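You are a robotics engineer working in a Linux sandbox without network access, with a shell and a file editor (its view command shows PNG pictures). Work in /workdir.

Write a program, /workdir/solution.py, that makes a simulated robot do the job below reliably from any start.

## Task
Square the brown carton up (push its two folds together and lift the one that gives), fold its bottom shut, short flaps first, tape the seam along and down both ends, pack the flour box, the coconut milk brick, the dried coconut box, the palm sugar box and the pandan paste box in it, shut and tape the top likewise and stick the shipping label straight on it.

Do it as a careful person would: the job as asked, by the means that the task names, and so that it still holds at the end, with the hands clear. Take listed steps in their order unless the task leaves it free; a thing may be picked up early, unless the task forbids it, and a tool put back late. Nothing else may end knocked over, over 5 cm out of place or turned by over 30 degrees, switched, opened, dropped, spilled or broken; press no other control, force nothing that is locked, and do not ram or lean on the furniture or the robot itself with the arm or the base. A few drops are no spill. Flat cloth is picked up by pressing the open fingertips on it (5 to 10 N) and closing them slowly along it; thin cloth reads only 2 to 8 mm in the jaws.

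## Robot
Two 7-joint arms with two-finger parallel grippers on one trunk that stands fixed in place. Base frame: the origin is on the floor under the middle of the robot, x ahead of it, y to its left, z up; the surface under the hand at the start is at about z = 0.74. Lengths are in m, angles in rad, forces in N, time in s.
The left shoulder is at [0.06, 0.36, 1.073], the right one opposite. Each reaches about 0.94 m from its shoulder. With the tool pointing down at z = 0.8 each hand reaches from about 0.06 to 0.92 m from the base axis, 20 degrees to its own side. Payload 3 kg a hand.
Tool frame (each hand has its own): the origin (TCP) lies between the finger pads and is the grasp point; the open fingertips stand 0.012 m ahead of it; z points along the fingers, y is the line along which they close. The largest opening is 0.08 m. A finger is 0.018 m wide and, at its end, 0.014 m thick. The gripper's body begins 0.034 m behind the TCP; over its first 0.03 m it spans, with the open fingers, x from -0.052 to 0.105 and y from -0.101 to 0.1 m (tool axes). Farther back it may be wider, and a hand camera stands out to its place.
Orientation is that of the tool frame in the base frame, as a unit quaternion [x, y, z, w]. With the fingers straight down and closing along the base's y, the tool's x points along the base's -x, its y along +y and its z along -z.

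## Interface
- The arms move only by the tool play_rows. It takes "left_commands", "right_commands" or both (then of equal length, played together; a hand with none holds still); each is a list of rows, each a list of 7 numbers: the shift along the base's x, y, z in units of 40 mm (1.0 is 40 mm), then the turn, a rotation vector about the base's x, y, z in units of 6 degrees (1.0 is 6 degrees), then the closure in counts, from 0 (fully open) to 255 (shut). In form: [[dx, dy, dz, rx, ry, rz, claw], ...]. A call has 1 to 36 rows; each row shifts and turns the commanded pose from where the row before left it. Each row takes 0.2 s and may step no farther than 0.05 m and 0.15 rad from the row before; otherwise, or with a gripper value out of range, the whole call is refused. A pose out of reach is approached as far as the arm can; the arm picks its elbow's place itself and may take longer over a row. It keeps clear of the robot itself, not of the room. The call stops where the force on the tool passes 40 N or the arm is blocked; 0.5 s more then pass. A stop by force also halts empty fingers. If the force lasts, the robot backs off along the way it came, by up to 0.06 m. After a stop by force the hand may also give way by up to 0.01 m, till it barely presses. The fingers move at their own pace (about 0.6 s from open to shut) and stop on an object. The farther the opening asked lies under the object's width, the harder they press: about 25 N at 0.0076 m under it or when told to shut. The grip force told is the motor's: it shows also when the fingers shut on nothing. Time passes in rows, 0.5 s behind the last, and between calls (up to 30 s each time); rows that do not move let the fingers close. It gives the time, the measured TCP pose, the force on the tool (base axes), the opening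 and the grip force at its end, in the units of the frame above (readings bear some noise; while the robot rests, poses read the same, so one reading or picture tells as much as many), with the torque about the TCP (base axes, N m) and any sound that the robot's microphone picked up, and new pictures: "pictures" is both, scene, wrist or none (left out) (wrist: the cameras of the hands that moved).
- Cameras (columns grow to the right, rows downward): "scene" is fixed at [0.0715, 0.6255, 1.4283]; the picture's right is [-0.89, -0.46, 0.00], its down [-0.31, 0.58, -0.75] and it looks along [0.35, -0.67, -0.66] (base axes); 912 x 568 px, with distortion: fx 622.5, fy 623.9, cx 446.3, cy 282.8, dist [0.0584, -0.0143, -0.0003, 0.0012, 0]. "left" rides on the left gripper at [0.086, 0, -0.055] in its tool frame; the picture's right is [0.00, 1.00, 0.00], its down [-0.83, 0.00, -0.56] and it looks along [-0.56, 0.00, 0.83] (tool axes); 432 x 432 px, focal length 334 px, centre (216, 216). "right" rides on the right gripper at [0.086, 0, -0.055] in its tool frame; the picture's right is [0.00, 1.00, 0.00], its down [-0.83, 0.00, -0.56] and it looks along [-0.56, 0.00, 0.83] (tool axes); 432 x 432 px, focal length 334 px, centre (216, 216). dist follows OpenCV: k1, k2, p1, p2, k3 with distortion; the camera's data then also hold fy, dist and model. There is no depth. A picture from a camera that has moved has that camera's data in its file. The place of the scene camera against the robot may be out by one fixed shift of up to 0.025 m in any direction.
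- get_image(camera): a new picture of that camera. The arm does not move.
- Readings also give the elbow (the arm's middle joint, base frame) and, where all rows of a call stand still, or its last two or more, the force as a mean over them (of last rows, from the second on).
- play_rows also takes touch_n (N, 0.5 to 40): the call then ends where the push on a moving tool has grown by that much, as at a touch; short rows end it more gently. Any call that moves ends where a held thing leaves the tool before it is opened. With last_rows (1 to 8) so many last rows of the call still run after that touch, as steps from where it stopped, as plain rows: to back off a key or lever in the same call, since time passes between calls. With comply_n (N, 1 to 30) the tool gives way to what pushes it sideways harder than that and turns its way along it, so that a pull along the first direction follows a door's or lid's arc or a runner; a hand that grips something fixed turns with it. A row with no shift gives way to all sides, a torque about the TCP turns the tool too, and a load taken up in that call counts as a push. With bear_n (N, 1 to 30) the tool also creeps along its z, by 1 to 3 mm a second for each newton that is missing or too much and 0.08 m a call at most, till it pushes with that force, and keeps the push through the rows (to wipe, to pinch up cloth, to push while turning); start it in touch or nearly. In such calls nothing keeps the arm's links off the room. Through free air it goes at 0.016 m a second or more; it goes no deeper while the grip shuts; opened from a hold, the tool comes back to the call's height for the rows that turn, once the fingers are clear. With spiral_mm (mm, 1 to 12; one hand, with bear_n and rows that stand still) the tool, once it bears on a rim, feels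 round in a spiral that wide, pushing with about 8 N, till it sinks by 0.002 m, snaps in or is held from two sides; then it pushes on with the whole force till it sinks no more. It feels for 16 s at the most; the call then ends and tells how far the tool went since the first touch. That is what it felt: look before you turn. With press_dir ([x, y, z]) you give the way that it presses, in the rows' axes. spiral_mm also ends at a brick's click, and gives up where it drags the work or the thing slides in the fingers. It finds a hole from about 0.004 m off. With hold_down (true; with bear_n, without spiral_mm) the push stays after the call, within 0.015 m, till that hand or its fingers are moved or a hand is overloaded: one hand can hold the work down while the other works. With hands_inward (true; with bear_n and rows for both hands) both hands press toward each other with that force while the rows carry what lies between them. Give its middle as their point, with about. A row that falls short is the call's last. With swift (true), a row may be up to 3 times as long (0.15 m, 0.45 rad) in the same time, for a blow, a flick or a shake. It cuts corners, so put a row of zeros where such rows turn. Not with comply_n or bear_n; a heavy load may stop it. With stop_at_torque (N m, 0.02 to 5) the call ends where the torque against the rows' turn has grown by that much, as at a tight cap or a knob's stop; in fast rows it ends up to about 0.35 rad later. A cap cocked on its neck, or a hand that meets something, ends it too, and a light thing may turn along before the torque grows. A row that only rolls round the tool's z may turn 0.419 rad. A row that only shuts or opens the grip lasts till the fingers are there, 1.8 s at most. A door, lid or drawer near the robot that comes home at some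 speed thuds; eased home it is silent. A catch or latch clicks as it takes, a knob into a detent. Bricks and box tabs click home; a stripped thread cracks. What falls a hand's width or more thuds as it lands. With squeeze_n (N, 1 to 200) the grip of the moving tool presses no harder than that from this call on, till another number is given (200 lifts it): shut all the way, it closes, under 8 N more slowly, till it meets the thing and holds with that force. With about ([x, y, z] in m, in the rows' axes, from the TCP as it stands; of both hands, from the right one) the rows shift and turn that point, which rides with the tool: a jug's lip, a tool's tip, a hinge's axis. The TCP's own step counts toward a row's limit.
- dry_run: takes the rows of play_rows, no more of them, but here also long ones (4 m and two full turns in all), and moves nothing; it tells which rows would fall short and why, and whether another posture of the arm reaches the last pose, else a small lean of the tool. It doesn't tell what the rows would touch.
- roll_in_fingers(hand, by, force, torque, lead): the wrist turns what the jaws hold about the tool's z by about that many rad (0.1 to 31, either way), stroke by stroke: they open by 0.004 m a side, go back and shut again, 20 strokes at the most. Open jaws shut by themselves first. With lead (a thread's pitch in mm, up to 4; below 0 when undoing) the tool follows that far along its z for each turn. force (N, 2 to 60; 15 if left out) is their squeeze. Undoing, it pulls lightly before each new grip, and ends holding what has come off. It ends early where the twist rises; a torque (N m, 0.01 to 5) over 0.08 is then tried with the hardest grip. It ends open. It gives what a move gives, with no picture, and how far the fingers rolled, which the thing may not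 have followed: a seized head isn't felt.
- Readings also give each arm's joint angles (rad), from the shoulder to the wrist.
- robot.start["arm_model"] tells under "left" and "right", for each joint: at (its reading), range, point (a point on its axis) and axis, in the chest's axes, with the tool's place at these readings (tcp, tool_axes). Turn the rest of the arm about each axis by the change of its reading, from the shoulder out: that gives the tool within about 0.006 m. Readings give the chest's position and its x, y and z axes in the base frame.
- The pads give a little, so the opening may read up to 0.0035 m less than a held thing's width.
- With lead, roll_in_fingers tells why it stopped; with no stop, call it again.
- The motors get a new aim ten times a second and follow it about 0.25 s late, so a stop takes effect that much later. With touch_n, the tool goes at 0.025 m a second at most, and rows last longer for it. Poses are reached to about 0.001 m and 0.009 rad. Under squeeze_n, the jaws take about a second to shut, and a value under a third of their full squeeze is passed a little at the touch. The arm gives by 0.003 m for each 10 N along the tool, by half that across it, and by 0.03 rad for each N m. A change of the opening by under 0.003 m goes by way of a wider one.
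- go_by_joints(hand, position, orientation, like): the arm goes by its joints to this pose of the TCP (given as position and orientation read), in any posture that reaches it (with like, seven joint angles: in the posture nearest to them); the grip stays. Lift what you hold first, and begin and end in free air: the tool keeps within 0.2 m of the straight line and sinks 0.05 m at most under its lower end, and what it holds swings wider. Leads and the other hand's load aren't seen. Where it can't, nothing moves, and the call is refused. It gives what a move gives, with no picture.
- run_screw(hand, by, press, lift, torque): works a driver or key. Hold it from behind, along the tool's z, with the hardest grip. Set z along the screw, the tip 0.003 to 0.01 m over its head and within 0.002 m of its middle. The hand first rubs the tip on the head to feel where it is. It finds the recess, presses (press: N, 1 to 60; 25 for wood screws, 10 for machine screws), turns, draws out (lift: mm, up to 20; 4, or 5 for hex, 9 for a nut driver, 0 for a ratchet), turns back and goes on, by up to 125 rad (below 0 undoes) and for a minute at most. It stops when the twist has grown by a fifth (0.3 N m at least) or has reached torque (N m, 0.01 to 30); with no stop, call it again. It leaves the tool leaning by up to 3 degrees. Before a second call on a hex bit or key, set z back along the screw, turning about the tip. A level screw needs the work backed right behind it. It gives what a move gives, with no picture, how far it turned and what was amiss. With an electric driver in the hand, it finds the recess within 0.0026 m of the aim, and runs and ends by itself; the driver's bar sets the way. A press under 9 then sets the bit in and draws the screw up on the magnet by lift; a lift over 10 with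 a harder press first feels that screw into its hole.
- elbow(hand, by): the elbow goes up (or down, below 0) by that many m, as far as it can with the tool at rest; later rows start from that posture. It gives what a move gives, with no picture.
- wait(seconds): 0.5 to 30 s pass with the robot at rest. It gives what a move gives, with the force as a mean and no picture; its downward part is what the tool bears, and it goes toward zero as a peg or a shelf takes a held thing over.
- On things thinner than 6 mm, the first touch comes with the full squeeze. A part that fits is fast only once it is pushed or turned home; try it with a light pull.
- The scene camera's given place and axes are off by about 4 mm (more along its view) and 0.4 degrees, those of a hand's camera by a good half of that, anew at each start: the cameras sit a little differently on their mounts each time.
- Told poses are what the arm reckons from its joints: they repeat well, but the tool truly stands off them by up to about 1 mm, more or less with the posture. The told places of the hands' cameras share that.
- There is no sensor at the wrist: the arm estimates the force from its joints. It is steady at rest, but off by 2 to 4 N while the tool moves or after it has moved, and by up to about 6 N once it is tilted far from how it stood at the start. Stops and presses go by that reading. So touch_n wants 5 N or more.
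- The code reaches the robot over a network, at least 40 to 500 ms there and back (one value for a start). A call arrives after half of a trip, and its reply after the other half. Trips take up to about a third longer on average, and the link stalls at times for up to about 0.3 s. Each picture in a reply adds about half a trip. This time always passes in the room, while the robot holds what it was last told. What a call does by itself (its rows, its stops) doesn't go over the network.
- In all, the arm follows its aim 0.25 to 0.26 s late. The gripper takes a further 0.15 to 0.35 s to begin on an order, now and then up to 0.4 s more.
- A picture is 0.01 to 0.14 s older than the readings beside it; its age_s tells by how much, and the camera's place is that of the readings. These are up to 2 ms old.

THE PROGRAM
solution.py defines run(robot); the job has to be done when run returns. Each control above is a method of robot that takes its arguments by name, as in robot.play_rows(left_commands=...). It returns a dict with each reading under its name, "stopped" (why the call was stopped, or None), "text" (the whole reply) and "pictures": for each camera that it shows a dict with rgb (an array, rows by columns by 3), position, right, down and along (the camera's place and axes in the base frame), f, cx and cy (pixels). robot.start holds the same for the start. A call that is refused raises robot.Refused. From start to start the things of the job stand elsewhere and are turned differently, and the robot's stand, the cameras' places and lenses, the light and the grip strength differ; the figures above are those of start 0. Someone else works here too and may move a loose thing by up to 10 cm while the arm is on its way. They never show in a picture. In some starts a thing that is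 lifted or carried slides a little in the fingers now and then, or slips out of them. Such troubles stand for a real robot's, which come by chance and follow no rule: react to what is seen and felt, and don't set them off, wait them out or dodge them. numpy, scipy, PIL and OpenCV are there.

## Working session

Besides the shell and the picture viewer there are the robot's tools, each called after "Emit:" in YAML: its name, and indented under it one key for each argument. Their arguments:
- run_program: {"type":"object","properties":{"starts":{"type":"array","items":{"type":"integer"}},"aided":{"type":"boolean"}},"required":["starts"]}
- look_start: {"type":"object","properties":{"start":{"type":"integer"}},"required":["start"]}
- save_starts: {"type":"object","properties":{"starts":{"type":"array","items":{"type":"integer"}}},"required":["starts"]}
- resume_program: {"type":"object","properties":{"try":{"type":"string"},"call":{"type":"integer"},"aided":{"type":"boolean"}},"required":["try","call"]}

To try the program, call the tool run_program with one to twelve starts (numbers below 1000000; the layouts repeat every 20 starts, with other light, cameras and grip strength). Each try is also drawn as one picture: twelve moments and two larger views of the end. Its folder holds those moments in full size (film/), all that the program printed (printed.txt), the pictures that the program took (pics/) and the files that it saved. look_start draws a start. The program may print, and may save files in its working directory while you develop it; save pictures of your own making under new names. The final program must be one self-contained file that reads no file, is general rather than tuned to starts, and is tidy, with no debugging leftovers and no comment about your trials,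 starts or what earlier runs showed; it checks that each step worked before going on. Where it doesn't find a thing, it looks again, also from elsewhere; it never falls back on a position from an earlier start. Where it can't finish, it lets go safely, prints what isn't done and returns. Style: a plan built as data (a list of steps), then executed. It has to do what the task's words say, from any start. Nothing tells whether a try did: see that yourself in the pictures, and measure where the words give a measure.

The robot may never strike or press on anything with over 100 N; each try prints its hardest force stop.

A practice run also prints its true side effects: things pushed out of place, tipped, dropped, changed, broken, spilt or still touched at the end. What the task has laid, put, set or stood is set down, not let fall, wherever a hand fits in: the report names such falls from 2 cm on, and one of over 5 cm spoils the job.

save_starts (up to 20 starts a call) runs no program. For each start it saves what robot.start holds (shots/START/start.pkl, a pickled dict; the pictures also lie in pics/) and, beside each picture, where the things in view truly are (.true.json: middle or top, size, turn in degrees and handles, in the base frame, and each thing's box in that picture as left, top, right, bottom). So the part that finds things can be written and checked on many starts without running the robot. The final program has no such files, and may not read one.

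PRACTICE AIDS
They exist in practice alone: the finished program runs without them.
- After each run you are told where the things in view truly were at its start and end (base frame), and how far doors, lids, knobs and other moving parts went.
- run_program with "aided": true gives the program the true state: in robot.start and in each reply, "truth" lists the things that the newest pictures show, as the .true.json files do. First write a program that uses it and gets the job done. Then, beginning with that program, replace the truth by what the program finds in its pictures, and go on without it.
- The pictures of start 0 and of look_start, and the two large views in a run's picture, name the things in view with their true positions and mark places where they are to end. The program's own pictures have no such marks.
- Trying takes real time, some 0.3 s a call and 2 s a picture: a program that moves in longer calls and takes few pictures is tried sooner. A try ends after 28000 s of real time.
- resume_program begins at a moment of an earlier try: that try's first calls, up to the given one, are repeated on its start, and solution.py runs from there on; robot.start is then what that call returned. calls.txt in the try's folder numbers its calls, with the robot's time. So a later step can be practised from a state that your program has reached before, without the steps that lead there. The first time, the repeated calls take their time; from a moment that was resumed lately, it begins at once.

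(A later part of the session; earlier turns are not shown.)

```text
truly, at the start (base frame, m): brown carton middle [0.433, -0.049, 0.742], turned -93.0 degrees; flour box middle [0.463, 0.167, 0.76], turned 174.0 degrees; brown carton inside top [0.388, -0.046, 0.828], turned -93.0 degrees; coconut milk brick middle [0.472, 0.273, 0.758], turned 147.0 degrees; dried coconut box middle [0.663, -0.008, 0.759], turned -99.0 degrees; palm sugar box middle [0.662, -0.243, 0.757], turned -94.0 degrees; pandan paste box middle [0.644, 0.097, 0.757], turned -15.0 degrees; shipping label middle [0.619, 0.264, 0.815], turned -105.0 degrees; wooden pusher middle [0.503, 0.375, 0.781], turned -90.0 degrees; label feeder middle [0.644, 0.258, 0.777], turned -105.0 degrees; brown carton back top flap middle [0.519, -0.223, 0.752], turned to 0.0 degrees (shut 90.0, open 0.0); carton leaflet middle [0.827, -0.112, 0.873], turned -89.0 degrees; brown carton back wall middle [0.425, -0.218, 0.752], turned to 178.0 degrees (shut 90.0, open 0.0); brown carton front top flap middle [0.527, -0.053, 0.742], turned to 0.0 degrees (shut 90.0, open 0.0); brown carton left top flap middle [0.525, -0.018, 0.749], turned to 0.0 degrees (shut 90.0, open 0.0); grater frame middle [0.573, 0.61, 0.812], turned -90.0 degrees
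truly, at the end (base frame, m): brown carton middle [0.546, -0.062, 0.792], turned -49.0 degrees; shipping label middle [0.519, -0.099, 0.845], turned -139.0 degrees; wooden pusher middle [0.503, 0.375, 0.781], turned -90.0 degrees; red tape gun middle [0.52, -0.477, 0.769], turned 11.0 degrees; brown carton right top flap middle [0.532, -0.179, 0.839], turned to 89.9 degrees (shut 90.0, open 0.0); brown carton back top flap middle [0.448, -0.148, 0.843], turned to 89.9 degrees (shut 90.0, open 0.0); brown carton back wall middle [0.415, -0.176, 0.792], turned to 90.1 degrees (shut 90.0, open 0.0); brown carton right wall middle [0.56, -0.211, 0.792], turned to 89.9 degrees (shut 90.0, open 0.0); label feeder middle [0.644, 0.258, 0.777], turned -105.0 degrees; brown carton front top flap middle [0.513, -0.091, 0.843], turned to 90.2 degrees (shut 90.0, open 0.0); brown carton left top flap middle [0.429, -0.06, 0.839], turned to 89.9 degrees (shut 90.0, open 0.0); red checked napkin middle [0.505, -0.714, 0.763], its own corners [[0.505, -0.619, 0.741], [0.605, -0.677, 0.741], [0.535, -0.764, 0.744], [0.415, -0.698, 0.741]], 19% lying open
truly, parts that move: brown carton back top flap turns from 90 (shut) to 0 (open) degrees: 0 at the start, 0 to 90.3 on the way, 89.9 at the end; brown carton back wall turns from 90 (shut) to 0 (open) degrees: 178 at the start, 47 to 178 on the way, 90.1 at the end; brown carton front top flap turns from 90 (shut) to 0 (open) degrees: 0 at the start, -0.8 to 90.3 on the way, 90.2 at the end; brown carton left top flap turns from 90 (shut) to 0 (open) degrees: 0 at the start, -16.8 to 102.1 on the way, 89.9 at the end; brown carton back bottom flap turns from 90 (shut) to 0 (open) degrees: 0 at the start, 0 to 90.3 on the way, 90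 at the end; brown carton left wall turns from 90 (shut) to 0 (open) degrees: 2 at the start, 2 to 133 on the way, 89.9 at the end; brown carton front bottom flap turns from 90 (shut) to 0 (open) degrees: 0 at the start, 0 to 90.3 on the way, 90 at the end; brown carton left bottom flap turns from 90 (shut) to 0 (open) degrees: 0 at the start, 0 to 111.5 on the way, 89.7 at the end
pack the pandan paste box: stopped in row 9 (left hand): the force on the tool passed its limit at 41 N (the readings are from after the stop)
pack the pandan paste box: stopped in row 4 (right hand): the force on the tool passed its limit at 51 N (the readings are from after the stop)

start 28: the program ran to its end; ended at 1800 s after 612 calls; force stops 0; side effects: none; picture: runs/079_start28/film.png
truly, at the start (base frame, m): brown carton middle [0.583, -0.1, 0.742], turned -90.0 degrees; flour box middle [0.577, 0.158, 0.76], turned 115.0 degrees; brown carton inside top [0.538, -0.1, 0.828], turned -90.0 degrees; coconut milk brick middle [0.461, 0.242, 0.758], turned 30.0 degrees; dried coconut box middle [0.771, -0.055, 0.759], turned -92.0 degrees; palm sugar box middle [0.771, -0.295, 0.757], turned -87.0 degrees; pandan paste box middle [0.711, 0.087, 0.757], turned -15.0 degrees; shipping label middle [0.703, 0.19, 0.815], turned -90.0 degrees; wooden pusher middle [0.603, 0.325, 0.781], turned -90.0 degrees; brown carton back wall middle [0.583, -0.27, 0.752], turned to 178.0 degrees (shut 90.0, open 0.0); brown carton back top flap middle [0.677, -0.27, 0.752], turned to 0.0 degrees (shut 90.0, open 0.0); crank handle middle [0.49, 0.376, 0.753], turned 0.0 degrees; brown carton right wall middle [0.583, -0.305, 0.745], turned to 2.0 degrees (shut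 90.0, open 0.0); brown carton right top flap middle [0.673, -0.305, 0.745], turned to -0.0 degrees (shut 90.0, open 0.0); label feeder middle [0.729, 0.19, 0.777], turned -90.0 degrees; brown carton back bottom flap middle [0.489, -0.27, 0.752], turned to 0.0 degrees (shut 90.0, open 0.0)
truly, at the end (base frame, m): brown carton middle [0.581, -0.064, 0.792], turned -48.0 degrees; shipping label middle [0.553, -0.1, 0.845], turned -138.0 degrees; crank handle middle [0.49, 0.376, 0.753], turned 0.0 degrees; thumb nut middle [0.463, 0.473, 0.754], turned 90.0 degrees; brown carton back top flap middle [0.484, -0.152, 0.843], turned to 89.9 degrees (shut 90.0, open 0.0); wooden pusher middle [0.603, 0.325, 0.781], turned -90.0 degrees; brown carton right top flap middle [0.569, -0.181, 0.839], turned to 89.9 degrees (shut 90.0, open 0.0); brown carton back wall middle [0.452, -0.181, 0.792], turned to 90.1 degrees (shut 90.0, open 0.0); thumb nut middle [0.463, 0.535, 0.754], turned 90.0 degrees; red tape gun middle [0.618, -0.523, 0.769], turned 10.0 degrees; brown carton right wall middle [0.598, -0.213, 0.792], turned to 89.9 degrees (shut 90.0, open 0.0); brown carton front top flap middle [0.549, -0.093, 0.843], turned to 90.2 degrees (shut 90.0, open 0.0); bearing block middle [0.468, 0.605, 0.762], turned -90.0 degrees; pinned roller middle [0.544, 0.57, 0.763], turned -180.0 degrees; brown carton left top flap middle [0.464, -0.064, 0.839], turned to 89.9 degrees (shut 90.0, open 0.0); brown carton back bottom flap middle [0.484, -0.152, 0.742], turned to 90.0 degrees (shut 90.0, open 0.0)
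truly, parts that move: brown carton back wall turns from 90 (shut) to 0 (open) degrees: 178 at the start, 46.7 to 178 on the way, 90.1 at the end; brown carton back top flap turns from 90 (shut) to 0 (open) degrees: 0 at the start, 0 to 90.3 on the way, 89.9 at the end; brown carton right wall turns from 90 (shut) to 0 (open) degrees: 2 at the start, 2 to 133.3 on the way, 89.9 at the end; brown carton right top flap turns from 90 (shut) to 0 (open) degrees: -0 at the start, -0.9 to 103.8 on the way, 89.9 at the end; brown carton back bottom flap turns from 90 (shut) to 0 (open) degrees: 0 at the start, 0 to 90.3 on the way, 90 at the end; brown carton left bottom flap turns from 90 (shut) to 0 (open) degrees: 0 at the start, 0 to 112 on the way, 89.7 at the end; brown carton front bottom flap turns from 90 (shut) to 0 (open) degrees: 0 at the start, 0 to 90.3 on the way, 90 at the end; brown carton left top flap turns from 90 (shut) to 0 (open) degrees: 0 at the start, -21.8 to 102.3 on the way, 89.9 at the end
pack the pandan paste box: stopped in row 6 (left hand): the held thing left the tool
pack the pandan paste box: stopped in row 9 (right hand): the held thing left the tool

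start 48: the program ran to its end; ended at 1909 s after 804 calls; force stops 0; side effects: none; picture: runs/079_start48/film.png
truly, at the start (base frame, m): flour box middle [0.577, 0.158, 0.76], turned 115.0 degrees; brown carton inside top [0.538, -0.1, 0.828], turned -90.0 degrees; coconut milk brick middle [0.461, 0.242, 0.758], turned 30.0 degrees; dried coconut box middle [0.771, -0.055, 0.759], turned -92.0 degrees; palm sugar box middle [0.771, -0.295, 0.757], turned -87.0 degrees; pandan paste box middle [0.711, 0.087, 0.757], turned -15.0 degrees; shipping label middle [0.703, 0.19, 0.815], turned -90.0 degrees; brown carton back wall middle [0.583, -0.27, 0.752], turned to 178.0 degrees (shut 90.0, open 0.0); brown carton right wall middle [0.583, -0.305, 0.745], turned to 2.0 degrees (shut 90.0, open 0.0); brown carton back bottom flap middle [0.489, -0.27, 0.752], turned to 0.0 degrees (shut 90.0, open 0.0); brown carton back top flap middle [0.677, -0.27, 0.752], turned to 0.0 degrees (shut 90.0, open 0.0); brown carton right bottom flap middle [0.493, -0.305, 0.745], turned to -0.0 degrees (shut 90.0, open 0.0); brown carton right top flap middle [0.673, -0.305, 0.745], turned to -0.0 degrees (shut 90.0, open 0.0); wooden pusher middle [0.603, 0.325, 0.781], turned -90.0 degrees; label feeder middle [0.729, 0.19, 0.777], turned -90.0 degrees; brown carton front bottom flap middle [0.489, -0.1, 0.742], turned to 0.0 degrees (shut 90.0, open 0.0)
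truly, at the end (base frame, m): brown carton middle [0.583, -0.068, 0.792], turned -49.0 degrees; shipping label middle [0.703, 0.19, 0.815], turned -90.0 degrees; crank handle middle [0.49, 0.376, 0.753], turned 0.0 degrees; red tape gun middle [0.53, -0.628, 0.789], turned 75.0 degrees; brown carton back top flap middle [0.484, -0.153, 0.843], turned to 90.0 degrees (shut 90.0, open 0.0); brown carton right top flap middle [0.568, -0.184, 0.839], turned to 90.0 degrees (shut 90.0, open 0.0); wooden pusher middle [0.603, 0.325, 0.781], turned -90.0 degrees; brown carton back wall middle [0.451, -0.181, 0.792], turned to 90.2 degrees (shut 90.0, open 0.0); brown carton right wall middle [0.596, -0.217, 0.792], turned to 89.8 degrees (shut 90.0, open 0.0); brown carton front top flap middle [0.55, -0.096, 0.843], turned to 90.3 degrees (shut 90.0, open 0.0); pinned roller middle [0.544, 0.57, 0.763], turned -180.0 degrees; brown carton left top flap middle [0.465, -0.065, 0.839], turned to 90.0 degrees (shut 90.0, open 0.0)
truly, parts that move: brown carton back wall turns from 90 (shut) to 0 (open) degrees: 178 at the start, 47 to 178 on the way, 90.2 at the end; brown carton right wall turns from 90 (shut) to 0 (open) degrees: 2 at the start, 2 to 133 on the way, 89.8 at the end; brown carton back bottom flap turns from 90 (shut) to 0 (open) degrees: 0 at the start, 0 to 90.3 on the way, 90 at the end; brown carton back top flap turns from 90 (shut) to 0 (open) degrees: 0 at the start, 0 to 90.3 on the way, 90 at the end; brown carton right bottom flap turns from 90 (shut) to 0 (open) degrees: -0 at the start, -0 to 110.9 on the way, 89.8 at the end; brown carton right top flap turns from 90 (shut) to 0 (open) degrees: -0 at the start, -1.5 to 104 on the way, 90 at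 the end; brown carton front bottom flap turns from 90 (shut) to 0 (open) degrees: 0 at the start, 0 to 90.3 on the way, 90 at the end; brown carton left bottom flap turns from 90 (shut) to 0 (open) degrees: 0 at the start, 0 to 111.1 on the way, 89.8 at the end
pack the coconut milk brick: stopped in row 19 (left hand): the held thing left the tool
pack the pandan paste box: stopped in row 8 (left hand): the held thing left the tool
pack the pandan paste box: stopped in row 1 (right hand): the held thing left the tool
tape the top: stopped in row 10 (right hand): the held thing left the tool
tape the top: stopped in row 25 (right hand): the held thing left the tool
tape the top: the gun is not to be seen
tape the top: the gun is not to be seen
tape the top: the gun is not to be seen
Not done: tape the top; stick the label on; take the hands away

start 36: the program ran to its end; ended at 1451 s after 541 calls; force stops 0; side effects: none; picture: runs/079_start36/film.png
truly, at the start (base frame, m): flour box middle [0.407, 0.086, 0.76], turned 8.0 degrees; brown carton inside top [0.392, -0.098, 0.828], turned -92.0 degrees; coconut milk brick middle [0.363, 0.185, 0.758], turned 46.0 degrees; dried coconut box middle [0.614, -0.023, 0.759], turned -104.0 degrees; palm sugar box middle [0.621, -0.345, 0.757], turned 18.0 degrees; pandan paste box middle [0.324, 0.291, 0.757], turned 13.0 degrees; shipping label middle [0.688, 0.117, 0.815], turned -51.0 degrees; label feeder middle [0.708, 0.133, 0.777], turned -51.0 degrees; wooden pusher middle [0.453, 0.325, 0.781], turned -90.0 degrees; carton leaflet middle [0.777, -0.179, 0.873], turned -90.0 degrees; brown carton back top flap middle [0.525, -0.273, 0.752], turned to 0.0 degrees (shut 90.0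, open 0.0); brown carton right top flap middle [0.52, -0.308, 0.745], turned to -0.0 degrees (shut 90.0, open 0.0); brown carton front top flap middle [0.53, -0.103, 0.742], turned to 0.0 degrees (shut 90.0, open 0.0); brown carton back wall middle [0.431, -0.27, 0.752], turned to 178.0 degrees (shut 90.0, open 0.0); brown carton left top flap middle [0.528, -0.068, 0.749], turned to 0.0 degrees (shut 90.0, open 0.0); brown carton right wall middle [0.43, -0.305, 0.745], turned to 2.0 degrees (shut 90.0, open 0.0)
truly, at the end (base frame, m): brown carton middle [0.507, -0.066, 0.792], turned -48.0 degrees; shipping label middle [0.483, -0.101, 0.845], turned -138.0 degrees; wooden pusher middle [0.453, 0.325, 0.781], turned -90.0 degrees; red tape gun middle [0.453, -0.484, 0.769], turned 10.0 degrees; crank handle middle [0.34, 0.376, 0.753], turned 0.0 degrees; brown carton right top flap middle [0.494, -0.183, 0.839], turned to 89.9 degrees (shut 90.0, open 0.0); brown carton back top flap middle [0.41, -0.153, 0.843], turned to 89.9 degrees (shut 90.0, open 0.0); thumb nut middle [0.313, 0.473, 0.754], turned 90.0 degrees; brown carton right wall middle [0.523, -0.215, 0.792], turned to 89.8 degrees (shut 90.0, open 0.0); brown carton back wall middle [0.377, -0.182, 0.792], turned to 90.2 degrees (shut 90.0, open 0.0); thumb nut middle [0.313, 0.535, 0.754], turned 90.0 degrees; grater frame middle [0.523, 0.56, 0.812], turned -90.0 degrees; pinned roller middle [0.394, 0.57, 0.763], turned -180.0 degrees; brown carton front top flap middle [0.475, -0.095, 0.843], turned to 90.2 degrees (shut 90.0, open 0.0); bearing block middle [0.318, 0.605, 0.762], turned -90.0 degrees; brown carton left top flap middle [0.39, -0.065, 0.839], turned to 89.9 degrees (shut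 90.0, open 0.0)
truly, parts that move: brown carton back top flap turns from 90 (shut) to 0 (open) degrees: 0 at the start, 0 to 90.3 on the way, 89.9 at the end; brown carton right top flap turns from 90 (shut) to 0 (open) degrees: -0 at the start, -1.5 to 106.3 on the way, 89.9 at the end; brown carton front top flap turns from 90 (shut) to 0 (open) degrees: 0 at the start, -0.8 to 90.3 on the way, 90.2 at the end; brown carton back wall turns from 90 (shut) to 0 (open) degrees: 178 at the start, 47.1 to 178 on the way, 90.2 at the end; brown carton left top flap turns from 90 (shut) to 0 (open) degrees: 0 at the start, -17.5 to 101.8 on the way, 89.9 at the end; brown carton right wall turns from 90 (shut) to 0 (open) degrees: 2 at the start, 2 to 132.9 on the way, 89.8 at the end; brown carton left wall turns from 90 (shut) to 0 (open) degrees: 2 at the start, 2 to 118.9 on the way, 89.8 at the end; brown carton left bottom flap turns from 90 (shut) to 0 (open) degrees: 0 at the start, 0 to 109.9 on the way, 89.7 at the end
tape the bottom: stopped in row 22 (right hand): the held thing left the tool
pack the pandan paste box: the fingers have missed the pandan paste box

start 38: the program ran to its end; ended at 1619 s after 660 calls; force stops 0; side effects: none; picture: runs/079_start38/film.png
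truly, at the start (base frame, m): brown carton middle [0.531, -0.1, 0.742], turned -88.0 degrees; flour box middle [0.605, 0.11, 0.76], turned -105.0 degrees; brown carton inside top [0.486, -0.101, 0.828], turned -88.0 degrees; coconut milk brick middle [0.468, 0.104, 0.758], turned 115.0 degrees; dried coconut box middle [0.778, -0.045, 0.759], turned -89.0 degrees; palm sugar box middle [0.747, -0.161, 0.757], turned -101.0 degrees; pandan paste box middle [0.518, 0.242, 0.757], turned 15.0 degrees; shipping label middle [0.742, 0.184, 0.815], turned -97.0 degrees; brown carton back wall middle [0.536, -0.27, 0.752], turned to 178.0 degrees (shut 90.0, open 0.0); brown carton back bottom flap middle [0.443, -0.273, 0.752], turned to 0.0 degrees (shut 90.0, open 0.0); brown carton right wall middle [0.537, -0.305, 0.745], turned to 2.0 degrees (shut 90.0, open 0.0); brown carton right bottom flap middle [0.448, -0.308, 0.745], turned to -0.0 degrees (shut 90.0, open 0.0); brown carton back top flap middle [0.63, -0.267, 0.752], turned to 0.0 degrees (shut 90.0, open 0.0); brown carton right top flap middle [0.627, -0.302, 0.745], turned to -0.0 degrees (shut 90.0, open 0.0); brown carton front bottom flap middle [0.437, -0.103, 0.742], turned to 0.0 degrees (shut 90.0, open 0.0); brown carton left wall middle [0.53, -0.065, 0.749], turned to 2.0 degrees (shut 90.0, open 0.0)
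truly, at the end (base frame, m): brown carton middle [0.581, -0.062, 0.792], turned -49.0 degrees; shipping label middle [0.742, 0.184, 0.815], turned -97.0 degrees; brown carton back top flap middle [0.474, -0.155, 0.872], turned to 47.2 degrees (shut 90.0, open 0.0); crank handle middle [0.491, 0.376, 0.753], turned 0.0 degrees; thumb nut middle [0.463, 0.473, 0.754], turned 90.0 degrees; wooden pusher middle [0.603, 0.325, 0.781], turned -90.0 degrees; brown carton right top flap middle [0.567, -0.178, 0.841], turned to 87.1 degrees (shut 90.0, open 0.0); brown carton back wall middle [0.449, -0.175, 0.793], turned to 90.1 degrees (shut 90.0, open 0.0); red tape gun middle [0.634, -0.419, 0.767], turned 87.0 degrees; thumb nut middle [0.463, 0.535, 0.754], turned 90.0 degrees; brown carton right wall middle [0.595, -0.211, 0.792], turned to 89.9 degrees (shut 90.0, open 0.0); brown carton front top flap middle [0.557, -0.082, 0.873], turned to 46.6 degrees (shut 90.0, open 0.0); brown carton left top flap middle [0.464, -0.059, 0.841], turned to 87.1 degrees (shut 90.0, open 0.0); brown carton back bottom flap middle [0.482, -0.147, 0.742], turned to 89.9 degrees (shut 90.0, open 0.0)
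truly, parts that move: brown carton back wall turns from 90 (shut) to 0 (open) degrees: 178 at the start, 47.1 to 178 on the way, 90.1 at the end; brown carton back bottom flap turns from 90 (shut) to 0 (open) degrees: 0 at the start, 0 to 90.3 on the way, 89.9 at the end; brown carton right wall turns from 90 (shut) to 0 (open) degrees: 2 at the start, 2 to 132.9 on the way, 89.9 at the end; brown carton right bottom flap turns from 90 (shut) to 0 (open) degrees: -0 at the start, -0 to 111.6 on the way, 89.7 at the end; brown carton back top flap turns from 90 (shut) to 0 (open) degrees: 0 at the start, 0 to 82.5 on the way, 47.2 at the end; brown carton right top flap turns from 90 (shut) to 0 (open) degrees: -0 at the start, -1.5 to 105.7 on the way, 87.1 at the end; brown carton front bottom flap turns from 90 (shut) to 0 (open) degrees: 0 at the start, 0 to 90.3 on the way, 90 at the end; brown carton left wall turns from 90 (shut) to 0 (open) degrees: 2 at the start, 2 to 118.6 on the way, 89.9 at the end
tape the top: stopped in row 12 (right hand): the held thing left the tool
tape the top: the gun is not to be seen
tape the top: the gun is not to be seen
tape the top: the gun is not to be seen
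tape the top: the gun is not to be seen
Not done: tape the top; stick the label on; take the hands away

start 44: the program ran to its end; ended at 1459 s after 542 calls; force stops 0; side effects: none; picture: runs/079_start44/film.png
truly, at the start (base frame, m): flour box middle [0.556, 0.106, 0.76], turned 20.0 degrees; brown carton inside top [0.473, -0.103, 0.828], turned -90.0 degrees; coconut milk brick middle [0.492, 0.274, 0.758], turned -14.0 degrees; dried coconut box middle [0.75, 0.028, 0.759], turned -112.0 degrees; palm sugar box middle [0.741, -0.165, 0.757], turned 2.0 degrees; pandan paste box middle [0.663, 0.21, 0.757], turned -151.0 degrees; shipping label middle [0.79, 0.185, 0.815], turned -59.0 degrees; wooden pusher middle [0.603, 0.325, 0.781], turned -90.0 degrees; crank handle middle [0.49, 0.376, 0.753], turned 0.0 degrees; label feeder middle [0.813, 0.198, 0.777], turned -59.0 degrees; brown carton back wall middle [0.518, -0.273, 0.752], turned to 178.0 degrees (shut 90.0, open 0.0); thumb nut middle [0.463, 0.473, 0.754], turned 90.0 degrees; brown carton back bottom flap middle [0.424, -0.273, 0.752], turned to 0.0 degrees (shut 90.0, open 0.0); brown carton right wall middle [0.518, -0.309, 0.745], turned to 2.0 degrees (shut 90.0, open 0.0); grater frame middle [0.673, 0.56, 0.812], turned -90.0 degrees; brown carton back top flap middle [0.612, -0.273, 0.752], turned to 0.0 degrees (shut 90.0, open 0.0)
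truly, at the end (base frame, m): brown carton middle [0.584, -0.064, 0.792], turned -48.0 degrees; shipping label middle [0.555, -0.096, 0.845], turned -138.0 degrees; brown carton back top flap middle [0.487, -0.151, 0.843], turned to 90.0 degrees (shut 90.0, open 0.0); wooden pusher middle [0.603, 0.325, 0.781], turned -90.0 degrees; brown carton right top flap middle [0.572, -0.18, 0.839], turned to 89.9 degrees (shut 90.0, open 0.0); brown carton back wall middle [0.455, -0.18, 0.792], turned to 90.1 degrees (shut 90.0, open 0.0); brown carton right wall middle [0.601, -0.212, 0.792], turned to 89.9 degrees (shut 90.0, open 0.0); red tape gun middle [0.651, -0.48, 0.769], turned 13.0 degrees; brown carton front top flap middle [0.552, -0.093, 0.843], turned to 90.2 degrees (shut 90.0, open 0.0); pinned roller middle [0.544, 0.57, 0.763], turned -180.0 degrees; brown carton left top flap middle [0.467, -0.064, 0.839], turned to 89.9 degrees (shut 90.0, open 0.0)
truly, parts that move: brown carton back wall turns from 90 (shut) to 0 (open) degrees: 178 at the start, 47.1 to 178 on the way, 90.1 at the end; brown carton back bottom flap turns from 90 (shut) to 0 (open) degrees: 0 at the start, 0 to 90.3 on the way, 90 at the end; brown carton right wall turns from 90 (shut) to 0 (open) degrees: 2 at the start, 2 to 132.9 on the way, 89.9 at the end; brown carton back top flap turns from 90 (shut) to 0 (open) degrees: 0 at the start, 0 to 90.3 on the way, 90 at the end; brown carton left bottom flap turns from 90 (shut) to 0 (open) degrees: 0 at the start, 0 to 113.5 on the way, 89.7 at the end; brown carton front bottom flap turns from 90 (shut) to 0 (open) degrees: 0 at the start, 0 to 90.3 on the way, 90 at the end; brown carton left wall turns from 90 (shut) to 0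 (open) degrees: 2 at the start, 2 to 118.7 on the way, 89.9 at the end; brown carton right top flap turns from 90 (shut) to 0 (open) degrees: -0 at the start, -2.2 to 102.2 on the way, 89.9 at the end
pack the flour box: something is in the way of the flour box
pack the coconut milk brick: the coconut milk brick is not to be seen in the carton
pack the pandan paste box: stopped in row 8 (left hand): the held thing left the tool

start 30: the program ran to its end; ended at 1428 s after 486 calls; force stops 0; side effects: none; picture: runs/079_start30/film.png
truly, at the start (base frame, m): flour box middle [0.35, 0.127, 0.76], turned 179.0 degrees; brown carton inside top [0.338, -0.054, 0.828], turned -79.0 degrees; coconut milk brick middle [0.302, 0.239, 0.758], turned -61.0 degrees; dried coconut box middle [0.591, 0.019, 0.759], turned -94.0 degrees; palm sugar box middle [0.633, -0.125, 0.757], turned -95.0 degrees; pandan paste box middle [0.496, 0.251, 0.757], turned -80.0 degrees; shipping label middle [0.58, 0.181, 0.815], turned -100.0 degrees; label feeder middle [0.605, 0.176, 0.777], turned -100.0 degrees; wooden pusher middle [0.453, 0.375, 0.781], turned -90.0 degrees; carton leaflet middle [0.783, -0.136, 0.873], turned -90.0 degrees; brown carton back top flap middle [0.507, -0.194, 0.752], turned to 0.0 degrees (shut 90.0, open 0.0); brown carton right top flap middle [0.51, -0.229, 0.745], turned to -0.0 degrees (shut 90.0, open 0.0); red tape gun middle [0.491, -0.453, 0.769], turned 17.0 degrees; brown carton left top flap middle [0.463, 0.006, 0.749], turned to 0.0 degrees (shut 90.0, open 0.0); brown carton right wall middle [0.422, -0.247, 0.745], turned to 2.0 degrees (shut 90.0, open 0.0); brown carton back wall middle [0.415, -0.212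, 0.752], turned to 178.0 degrees (shut 90.0, open 0.0)
truly, at the end (base frame, m): brown carton middle [0.507, -0.066, 0.792], turned -49.0 degrees; shipping label middle [0.475, -0.093, 0.845], turned -140.0 degrees; wooden pusher middle [0.453, 0.375, 0.781], turned -90.0 degrees; red tape gun middle [0.488, -0.453, 0.769], turned 18.0 degrees; brown carton right top flap middle [0.493, -0.182, 0.839], turned to 89.9 degrees (shut 90.0, open 0.0); crank handle middle [0.34, 0.426, 0.753], turned 0.0 degrees; brown carton back top flap middle [0.408, -0.151, 0.843], turned to 89.9 degrees (shut 90.0, open 0.0); brown carton right wall middle [0.521, -0.215, 0.792], turned to 89.9 degrees (shut 90.0, open 0.0); brown carton back wall middle [0.376, -0.18, 0.792], turned to 90.1 degrees (shut 90.0, open 0.0); thumb nut middle [0.313, 0.523, 0.754], turned 90.0 degrees; label feeder middle [0.606, 0.177, 0.777], turned -101.0 degrees; brown carton front top flap middle [0.474, -0.094, 0.843], turned to 90.2 degrees (shut 90.0, open 0.0); thumb nut middle [0.313, 0.585, 0.754], turned 90.0 degrees; grater frame middle [0.523, 0.61, 0.812], turned -90.0 degrees; brown carton left top flap middle [0.389, -0.063, 0.839], turned to 89.9 degrees (shut 90.0, open 0.0); brown carton back bottom flap middle [0.408, -0.151, 0.742], turned to 90.0 degrees (shut 90.0, open 0.0)
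truly, parts that move: brown carton back top flap turns from 90 (shut) to 0 (open) degrees: 0 at the start, 0 to 90.3 on the way, 89.9 at the end; brown carton right top flap turns from 90 (shut) to 0 (open) degrees: -0 at the start, -1.5 to 105.7 on the way, 89.9 at the end; brown carton left top flap turns from 90 (shut) to 0 (open) degrees: 0 at the start, -1.5 to 104.4 on the way, 89.9 at the end; brown carton right wall turns from 90 (shut) to 0 (open) degrees: 2 at the start, 2 to 132.9 on the way, 89.9 at the end; brown carton back wall turns from 90 (shut) to 0 (open) degrees: 178 at the start, 47.1 to 178 on the way, 90.1 at the end; brown carton back bottom flap turns from 90 (shut) to 0 (open) degrees: 0 at the start, 0 to 90.3 on the way, 90 at the end; brown carton left wall turns from 90 (shut) to 0 (open) degrees: 2 at the start, 2 to 119 on the way, 89.9 at the end; brown carton front top flap turns from 90 (shut) to 0 (open) degrees: 0 at the start, -1.5 to 90.3 on the way, 90.2 at the end

start 21: the program ran to its end; ended at 1452 s after 548 calls; force stops 4, the hardest at 45 N; side effects: none; picture: runs/079_start21/film.png
truly, at the start (base frame, m): brown carton middle [0.393, -0.028, 0.742], turned -77.0 degrees; flour box middle [0.44, 0.188, 0.76], turned 25.0 degrees; brown carton inside top [0.349, -0.038, 0.828], turned -77.0 degrees; coconut milk brick middle [0.408, 0.327, 0.758], turned -126.0 degrees; dried coconut box middle [0.617, -0.025, 0.759], turned -64.0 degrees; palm sugar box middle [0.624, -0.247, 0.757], turned 1.0 degrees; pandan paste box middle [0.576, 0.155, 0.757], turned 167.0 degrees; shipping label middle [0.62, 0.295, 0.815], turned -74.0 degrees; brown carton back top flap middle [0.522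, -0.173, 0.752], turned to 0.0 degrees (shut 90.0, open 0.0); brown carton back wall middle [0.431, -0.193, 0.752], turned to 178.0 degrees (shut 90.0, open 0.0); label feeder middle [0.645, 0.302, 0.777], turned -74.0 degrees; brown carton back bottom flap middle [0.339, -0.214, 0.752], turned to 0.0 degrees (shut 90.0, open 0.0); red tape gun middle [0.457, -0.385, 0.769], turned 11.0 degrees; wooden pusher middle [0.453, 0.425, 0.781], turned -90.0 degrees; brown carton left top flap middle [0.473, 0.027, 0.749], turned to 0.0 degrees (shut 90.0, open 0.0); brown carton front top flap middle [0.484, -0.007, 0.742], turned to 0.0 degrees (shut 90.0, open 0.0)
truly, at the end (base frame, m): brown carton middle [0.506, -0.065, 0.792], turned -49.0 degrees; shipping label middle [0.475, -0.099, 0.845], turned -139.0 degrees; red tape gun middle [0.474, -0.398, 0.769], turned 7.0 degrees; brown carton right top flap middle [0.493, -0.181, 0.839], turned to 89.9 degrees (shut 90.0, open 0.0); brown carton back top flap middle [0.408, -0.151, 0.843], turned to 90.0 degrees (shut 90.0, open 0.0); crank handle middle [0.341, 0.476, 0.753], turned 0.0 degrees; brown carton right wall middle [0.521, -0.214, 0.792], turned to 89.9 degrees (shut 90.0, open 0.0); brown carton back wall middle [0.376, -0.179, 0.792], turned to 90.1 degrees (shut 90.0, open 0.0); label feeder middle [0.645, 0.302, 0.777], turned -74.0 degrees; red checked napkin middle [0.455, -0.664, 0.763], its own corners [[0.455, -0.57, 0.741], [0.555, -0.627, 0.741], [0.484, -0.714, 0.744], [0.364, -0.649, 0.741]], 19% lying open; brown carton front top flap middle [0.474, -0.094, 0.843], turned to 90.2 degrees (shut 90.0, open 0.0); brown carton left top flap middle [0.389, -0.063, 0.839], turned to 89.9 degrees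 (shut 90.0, open 0.0)
truly, parts that move: brown carton back top flap turns from 90 (shut) to 0 (open) degrees: 0 at the start, -0.6 to 90.3 on the way, 90 at the end; brown carton back wall turns from 90 (shut) to 0 (open) degrees: 178 at the start, 48.1 to 178 on the way, 90.1 at the end; brown carton back bottom flap turns from 90 (shut) to 0 (open) degrees: 0 at the start, -8.6 to 90.3 on the way, 90 at the end; brown carton left top flap turns from 90 (shut) to 0 (open) degrees: 0 at the start, -0.3 to 104.1 on the way, 89.9 at the end; brown carton front top flap turns from 90 (shut) to 0 (open) degrees: 0 at the start, -0.9 to 90.3 on the way, 90.2 at the end; brown carton left wall turns from 90 (shut) to 0 (open) degrees: 2 at the start, 2 to 131.9 on the way, 89.9 at the end; brown carton left bottom flap turns from 90 (shut) to 0 (open) degrees: 0 at the start, 0 to 114.7 on the way, 89.7 at the end; brown carton front bottom flap turns from 90 (shut) to 0 (open) degrees: 0 at the start, -7.6 to 90.3 on the way, 90 at the end
push the folds together: stopped in row 14 (left hand): the force on the tool passed its limit at 40 N (the readings are from after the stop)
push the folds together: the carton is not to be seen from close by
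set the carton square: stopped in row 13 (right hand): the force on the tool passed its limit at 40 N (the readings are from after the stop)
fold the short bottom flaps: stopped in row 15 (right hand): the force on the tool passed its limit at 40 N (the readings are from after the stop)
fold the short bottom flaps: the carton is not to be seen from close by
fold the short bottom flaps: the carton is not to be seen from close by
fold the short bottom flaps: stopped in row 5 (right hand): the force on the tool passed its limit at 45 N (the readings are from after the stop)

start 35: the program ran to its end; ended at 1476 s after 515 calls; force stops 0; side effects: none; picture: runs/079_start35/film.png
truly, at the start (base frame, m): brown carton middle [0.422, 0.001, 0.742], turned -88.0 degrees; flour box middle [0.41, 0.194, 0.76], turned -149.0 degrees; brown carton inside top [0.378, -0.001, 0.828], turned -88.0 degrees; coconut milk brick middle [0.4, 0.323, 0.758], turned -96.0 degrees; dried coconut box middle [0.61, 0.089, 0.759], turned -82.0 degrees; palm sugar box middle [0.668, -0.136, 0.757], turned -88.0 degrees; pandan paste box middle [0.599, 0.252, 0.757], turned 89.0 degrees; shipping label middle [0.688, 0.222, 0.815], turned -88.0 degrees; brown carton back top flap middle [0.522, -0.166, 0.752], turned to 0.0 degrees (shut 90.0, open 0.0); brown carton back wall middle [0.428, -0.169, 0.752], turned to 178.0 degrees (shut 90.0, open 0.0); brown carton front top flap middle [0.516, 0.004, 0.742], turned to 0.0 degrees (shut 90.0, open 0.0); brown carton left top flap middle [0.511, 0.039, 0.749], turned to 0.0 degrees (shut 90.0, open 0.0); brown carton left wall middle [0.421, 0.036, 0.749], turned to 2.0 degrees (shut 90.0, open 0.0);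 brown carton right top flap middle [0.519, -0.201, 0.745], turned to -0.0 degrees (shut 90.0, open 0.0); brown carton right wall middle [0.429, -0.204, 0.745], turned to 2.0 degrees (shut 90.0, open 0.0); wooden pusher middle [0.503, 0.425, 0.781], turned -90.0 degrees
truly, at the end (base frame, m): brown carton middle [0.558, -0.043, 0.792], turned -49.0 degrees; shipping label middle [0.529, -0.072, 0.845], turned -140.0 degrees; red tape gun middle [0.494, -0.378, 0.769], turned 12.0 degrees; wooden pusher middle [0.503, 0.425, 0.781], turned -90.0 degrees; crank handle middle [0.391, 0.476, 0.753], turned 0.0 degrees; brown carton right top flap middle [0.543, -0.16, 0.839], turned to 89.9 degrees (shut 90.0, open 0.0); brown carton back top flap middle [0.459, -0.128, 0.843], turned to 89.9 degrees (shut 90.0, open 0.0); brown carton back wall middle [0.426, -0.157, 0.792], turned to 90.1 degrees (shut 90.0, open 0.0); brown carton right wall middle [0.571, -0.192, 0.792], turned to 89.9 degrees (shut 90.0, open 0.0); thumb nut middle [0.363, 0.573, 0.754], turned 90.0 degrees; red checked napkin middle [0.505, -0.664, 0.763], its own corners [[0.505, -0.57, 0.741], [0.605, -0.627, 0.741], [0.534, -0.714, 0.744], [0.414, -0.649, 0.741]], 19% lying open; brown carton front top flap middle [0.525, -0.071, 0.843], turned to 90.2 degrees (shut 90.0, open 0.0); brown carton left top flap middle [0.441, -0.04, 0.839], turned to 89.9 degrees (shut 90.0, open 0.0); brown carton left wall middle [0.413, -0.008, 0.792], turned to 89.9 degrees (shut 90.0, open 0.0); thumb nut middle [0.363, 0.635, 0.754], turned 90.0 degrees; brown carton back bottom flap middle [0.459, -0.128, 0.742], turned to 90.0 degrees (shut 90.0, open 0.0)
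truly, parts that move: brown carton back top flap turns from 90 (shut) to 0 (open) degrees: 0 at the start, -0.4 to 90.3 on the way, 89.9 at the end; brown carton back wall turns from 90 (shut) to 0 (open) degrees: 178 at the start, 47.1 to 178 on the way, 90.1 at the end; brown carton front top flap turns from 90 (shut) to 0 (open) degrees: 0 at the start, -0.4 to 90.3 on the way, 90.2 at the end; brown carton left top flap turns from 90 (shut) to 0 (open) degrees: 0 at the start, 0 to 105.4 on the way, 89.9 at the end; brown carton left wall turns from 90 (shut) to 0 (open) degrees: 2 at the start, 2 to 132.9 on the way, 89.9 at the end; brown carton right top flap turns from 90 (shut) to 0 (open) degrees: -0 at the start, -1.5 to 106.4 on the way, 89.9 at the end; brown carton right wall turns from 90 (shut) to 0 (open) degrees: 2 at the start, 2 to 132.9 on the way, 89.9 at the end; brown carton back bottom flap turns from 90 (shut) to 0 (open) degrees: 0 at the start, 0 to 90.3 on the way, 90 at the end
pack the palm sugar box: something is in the way of the palm sugar box
```

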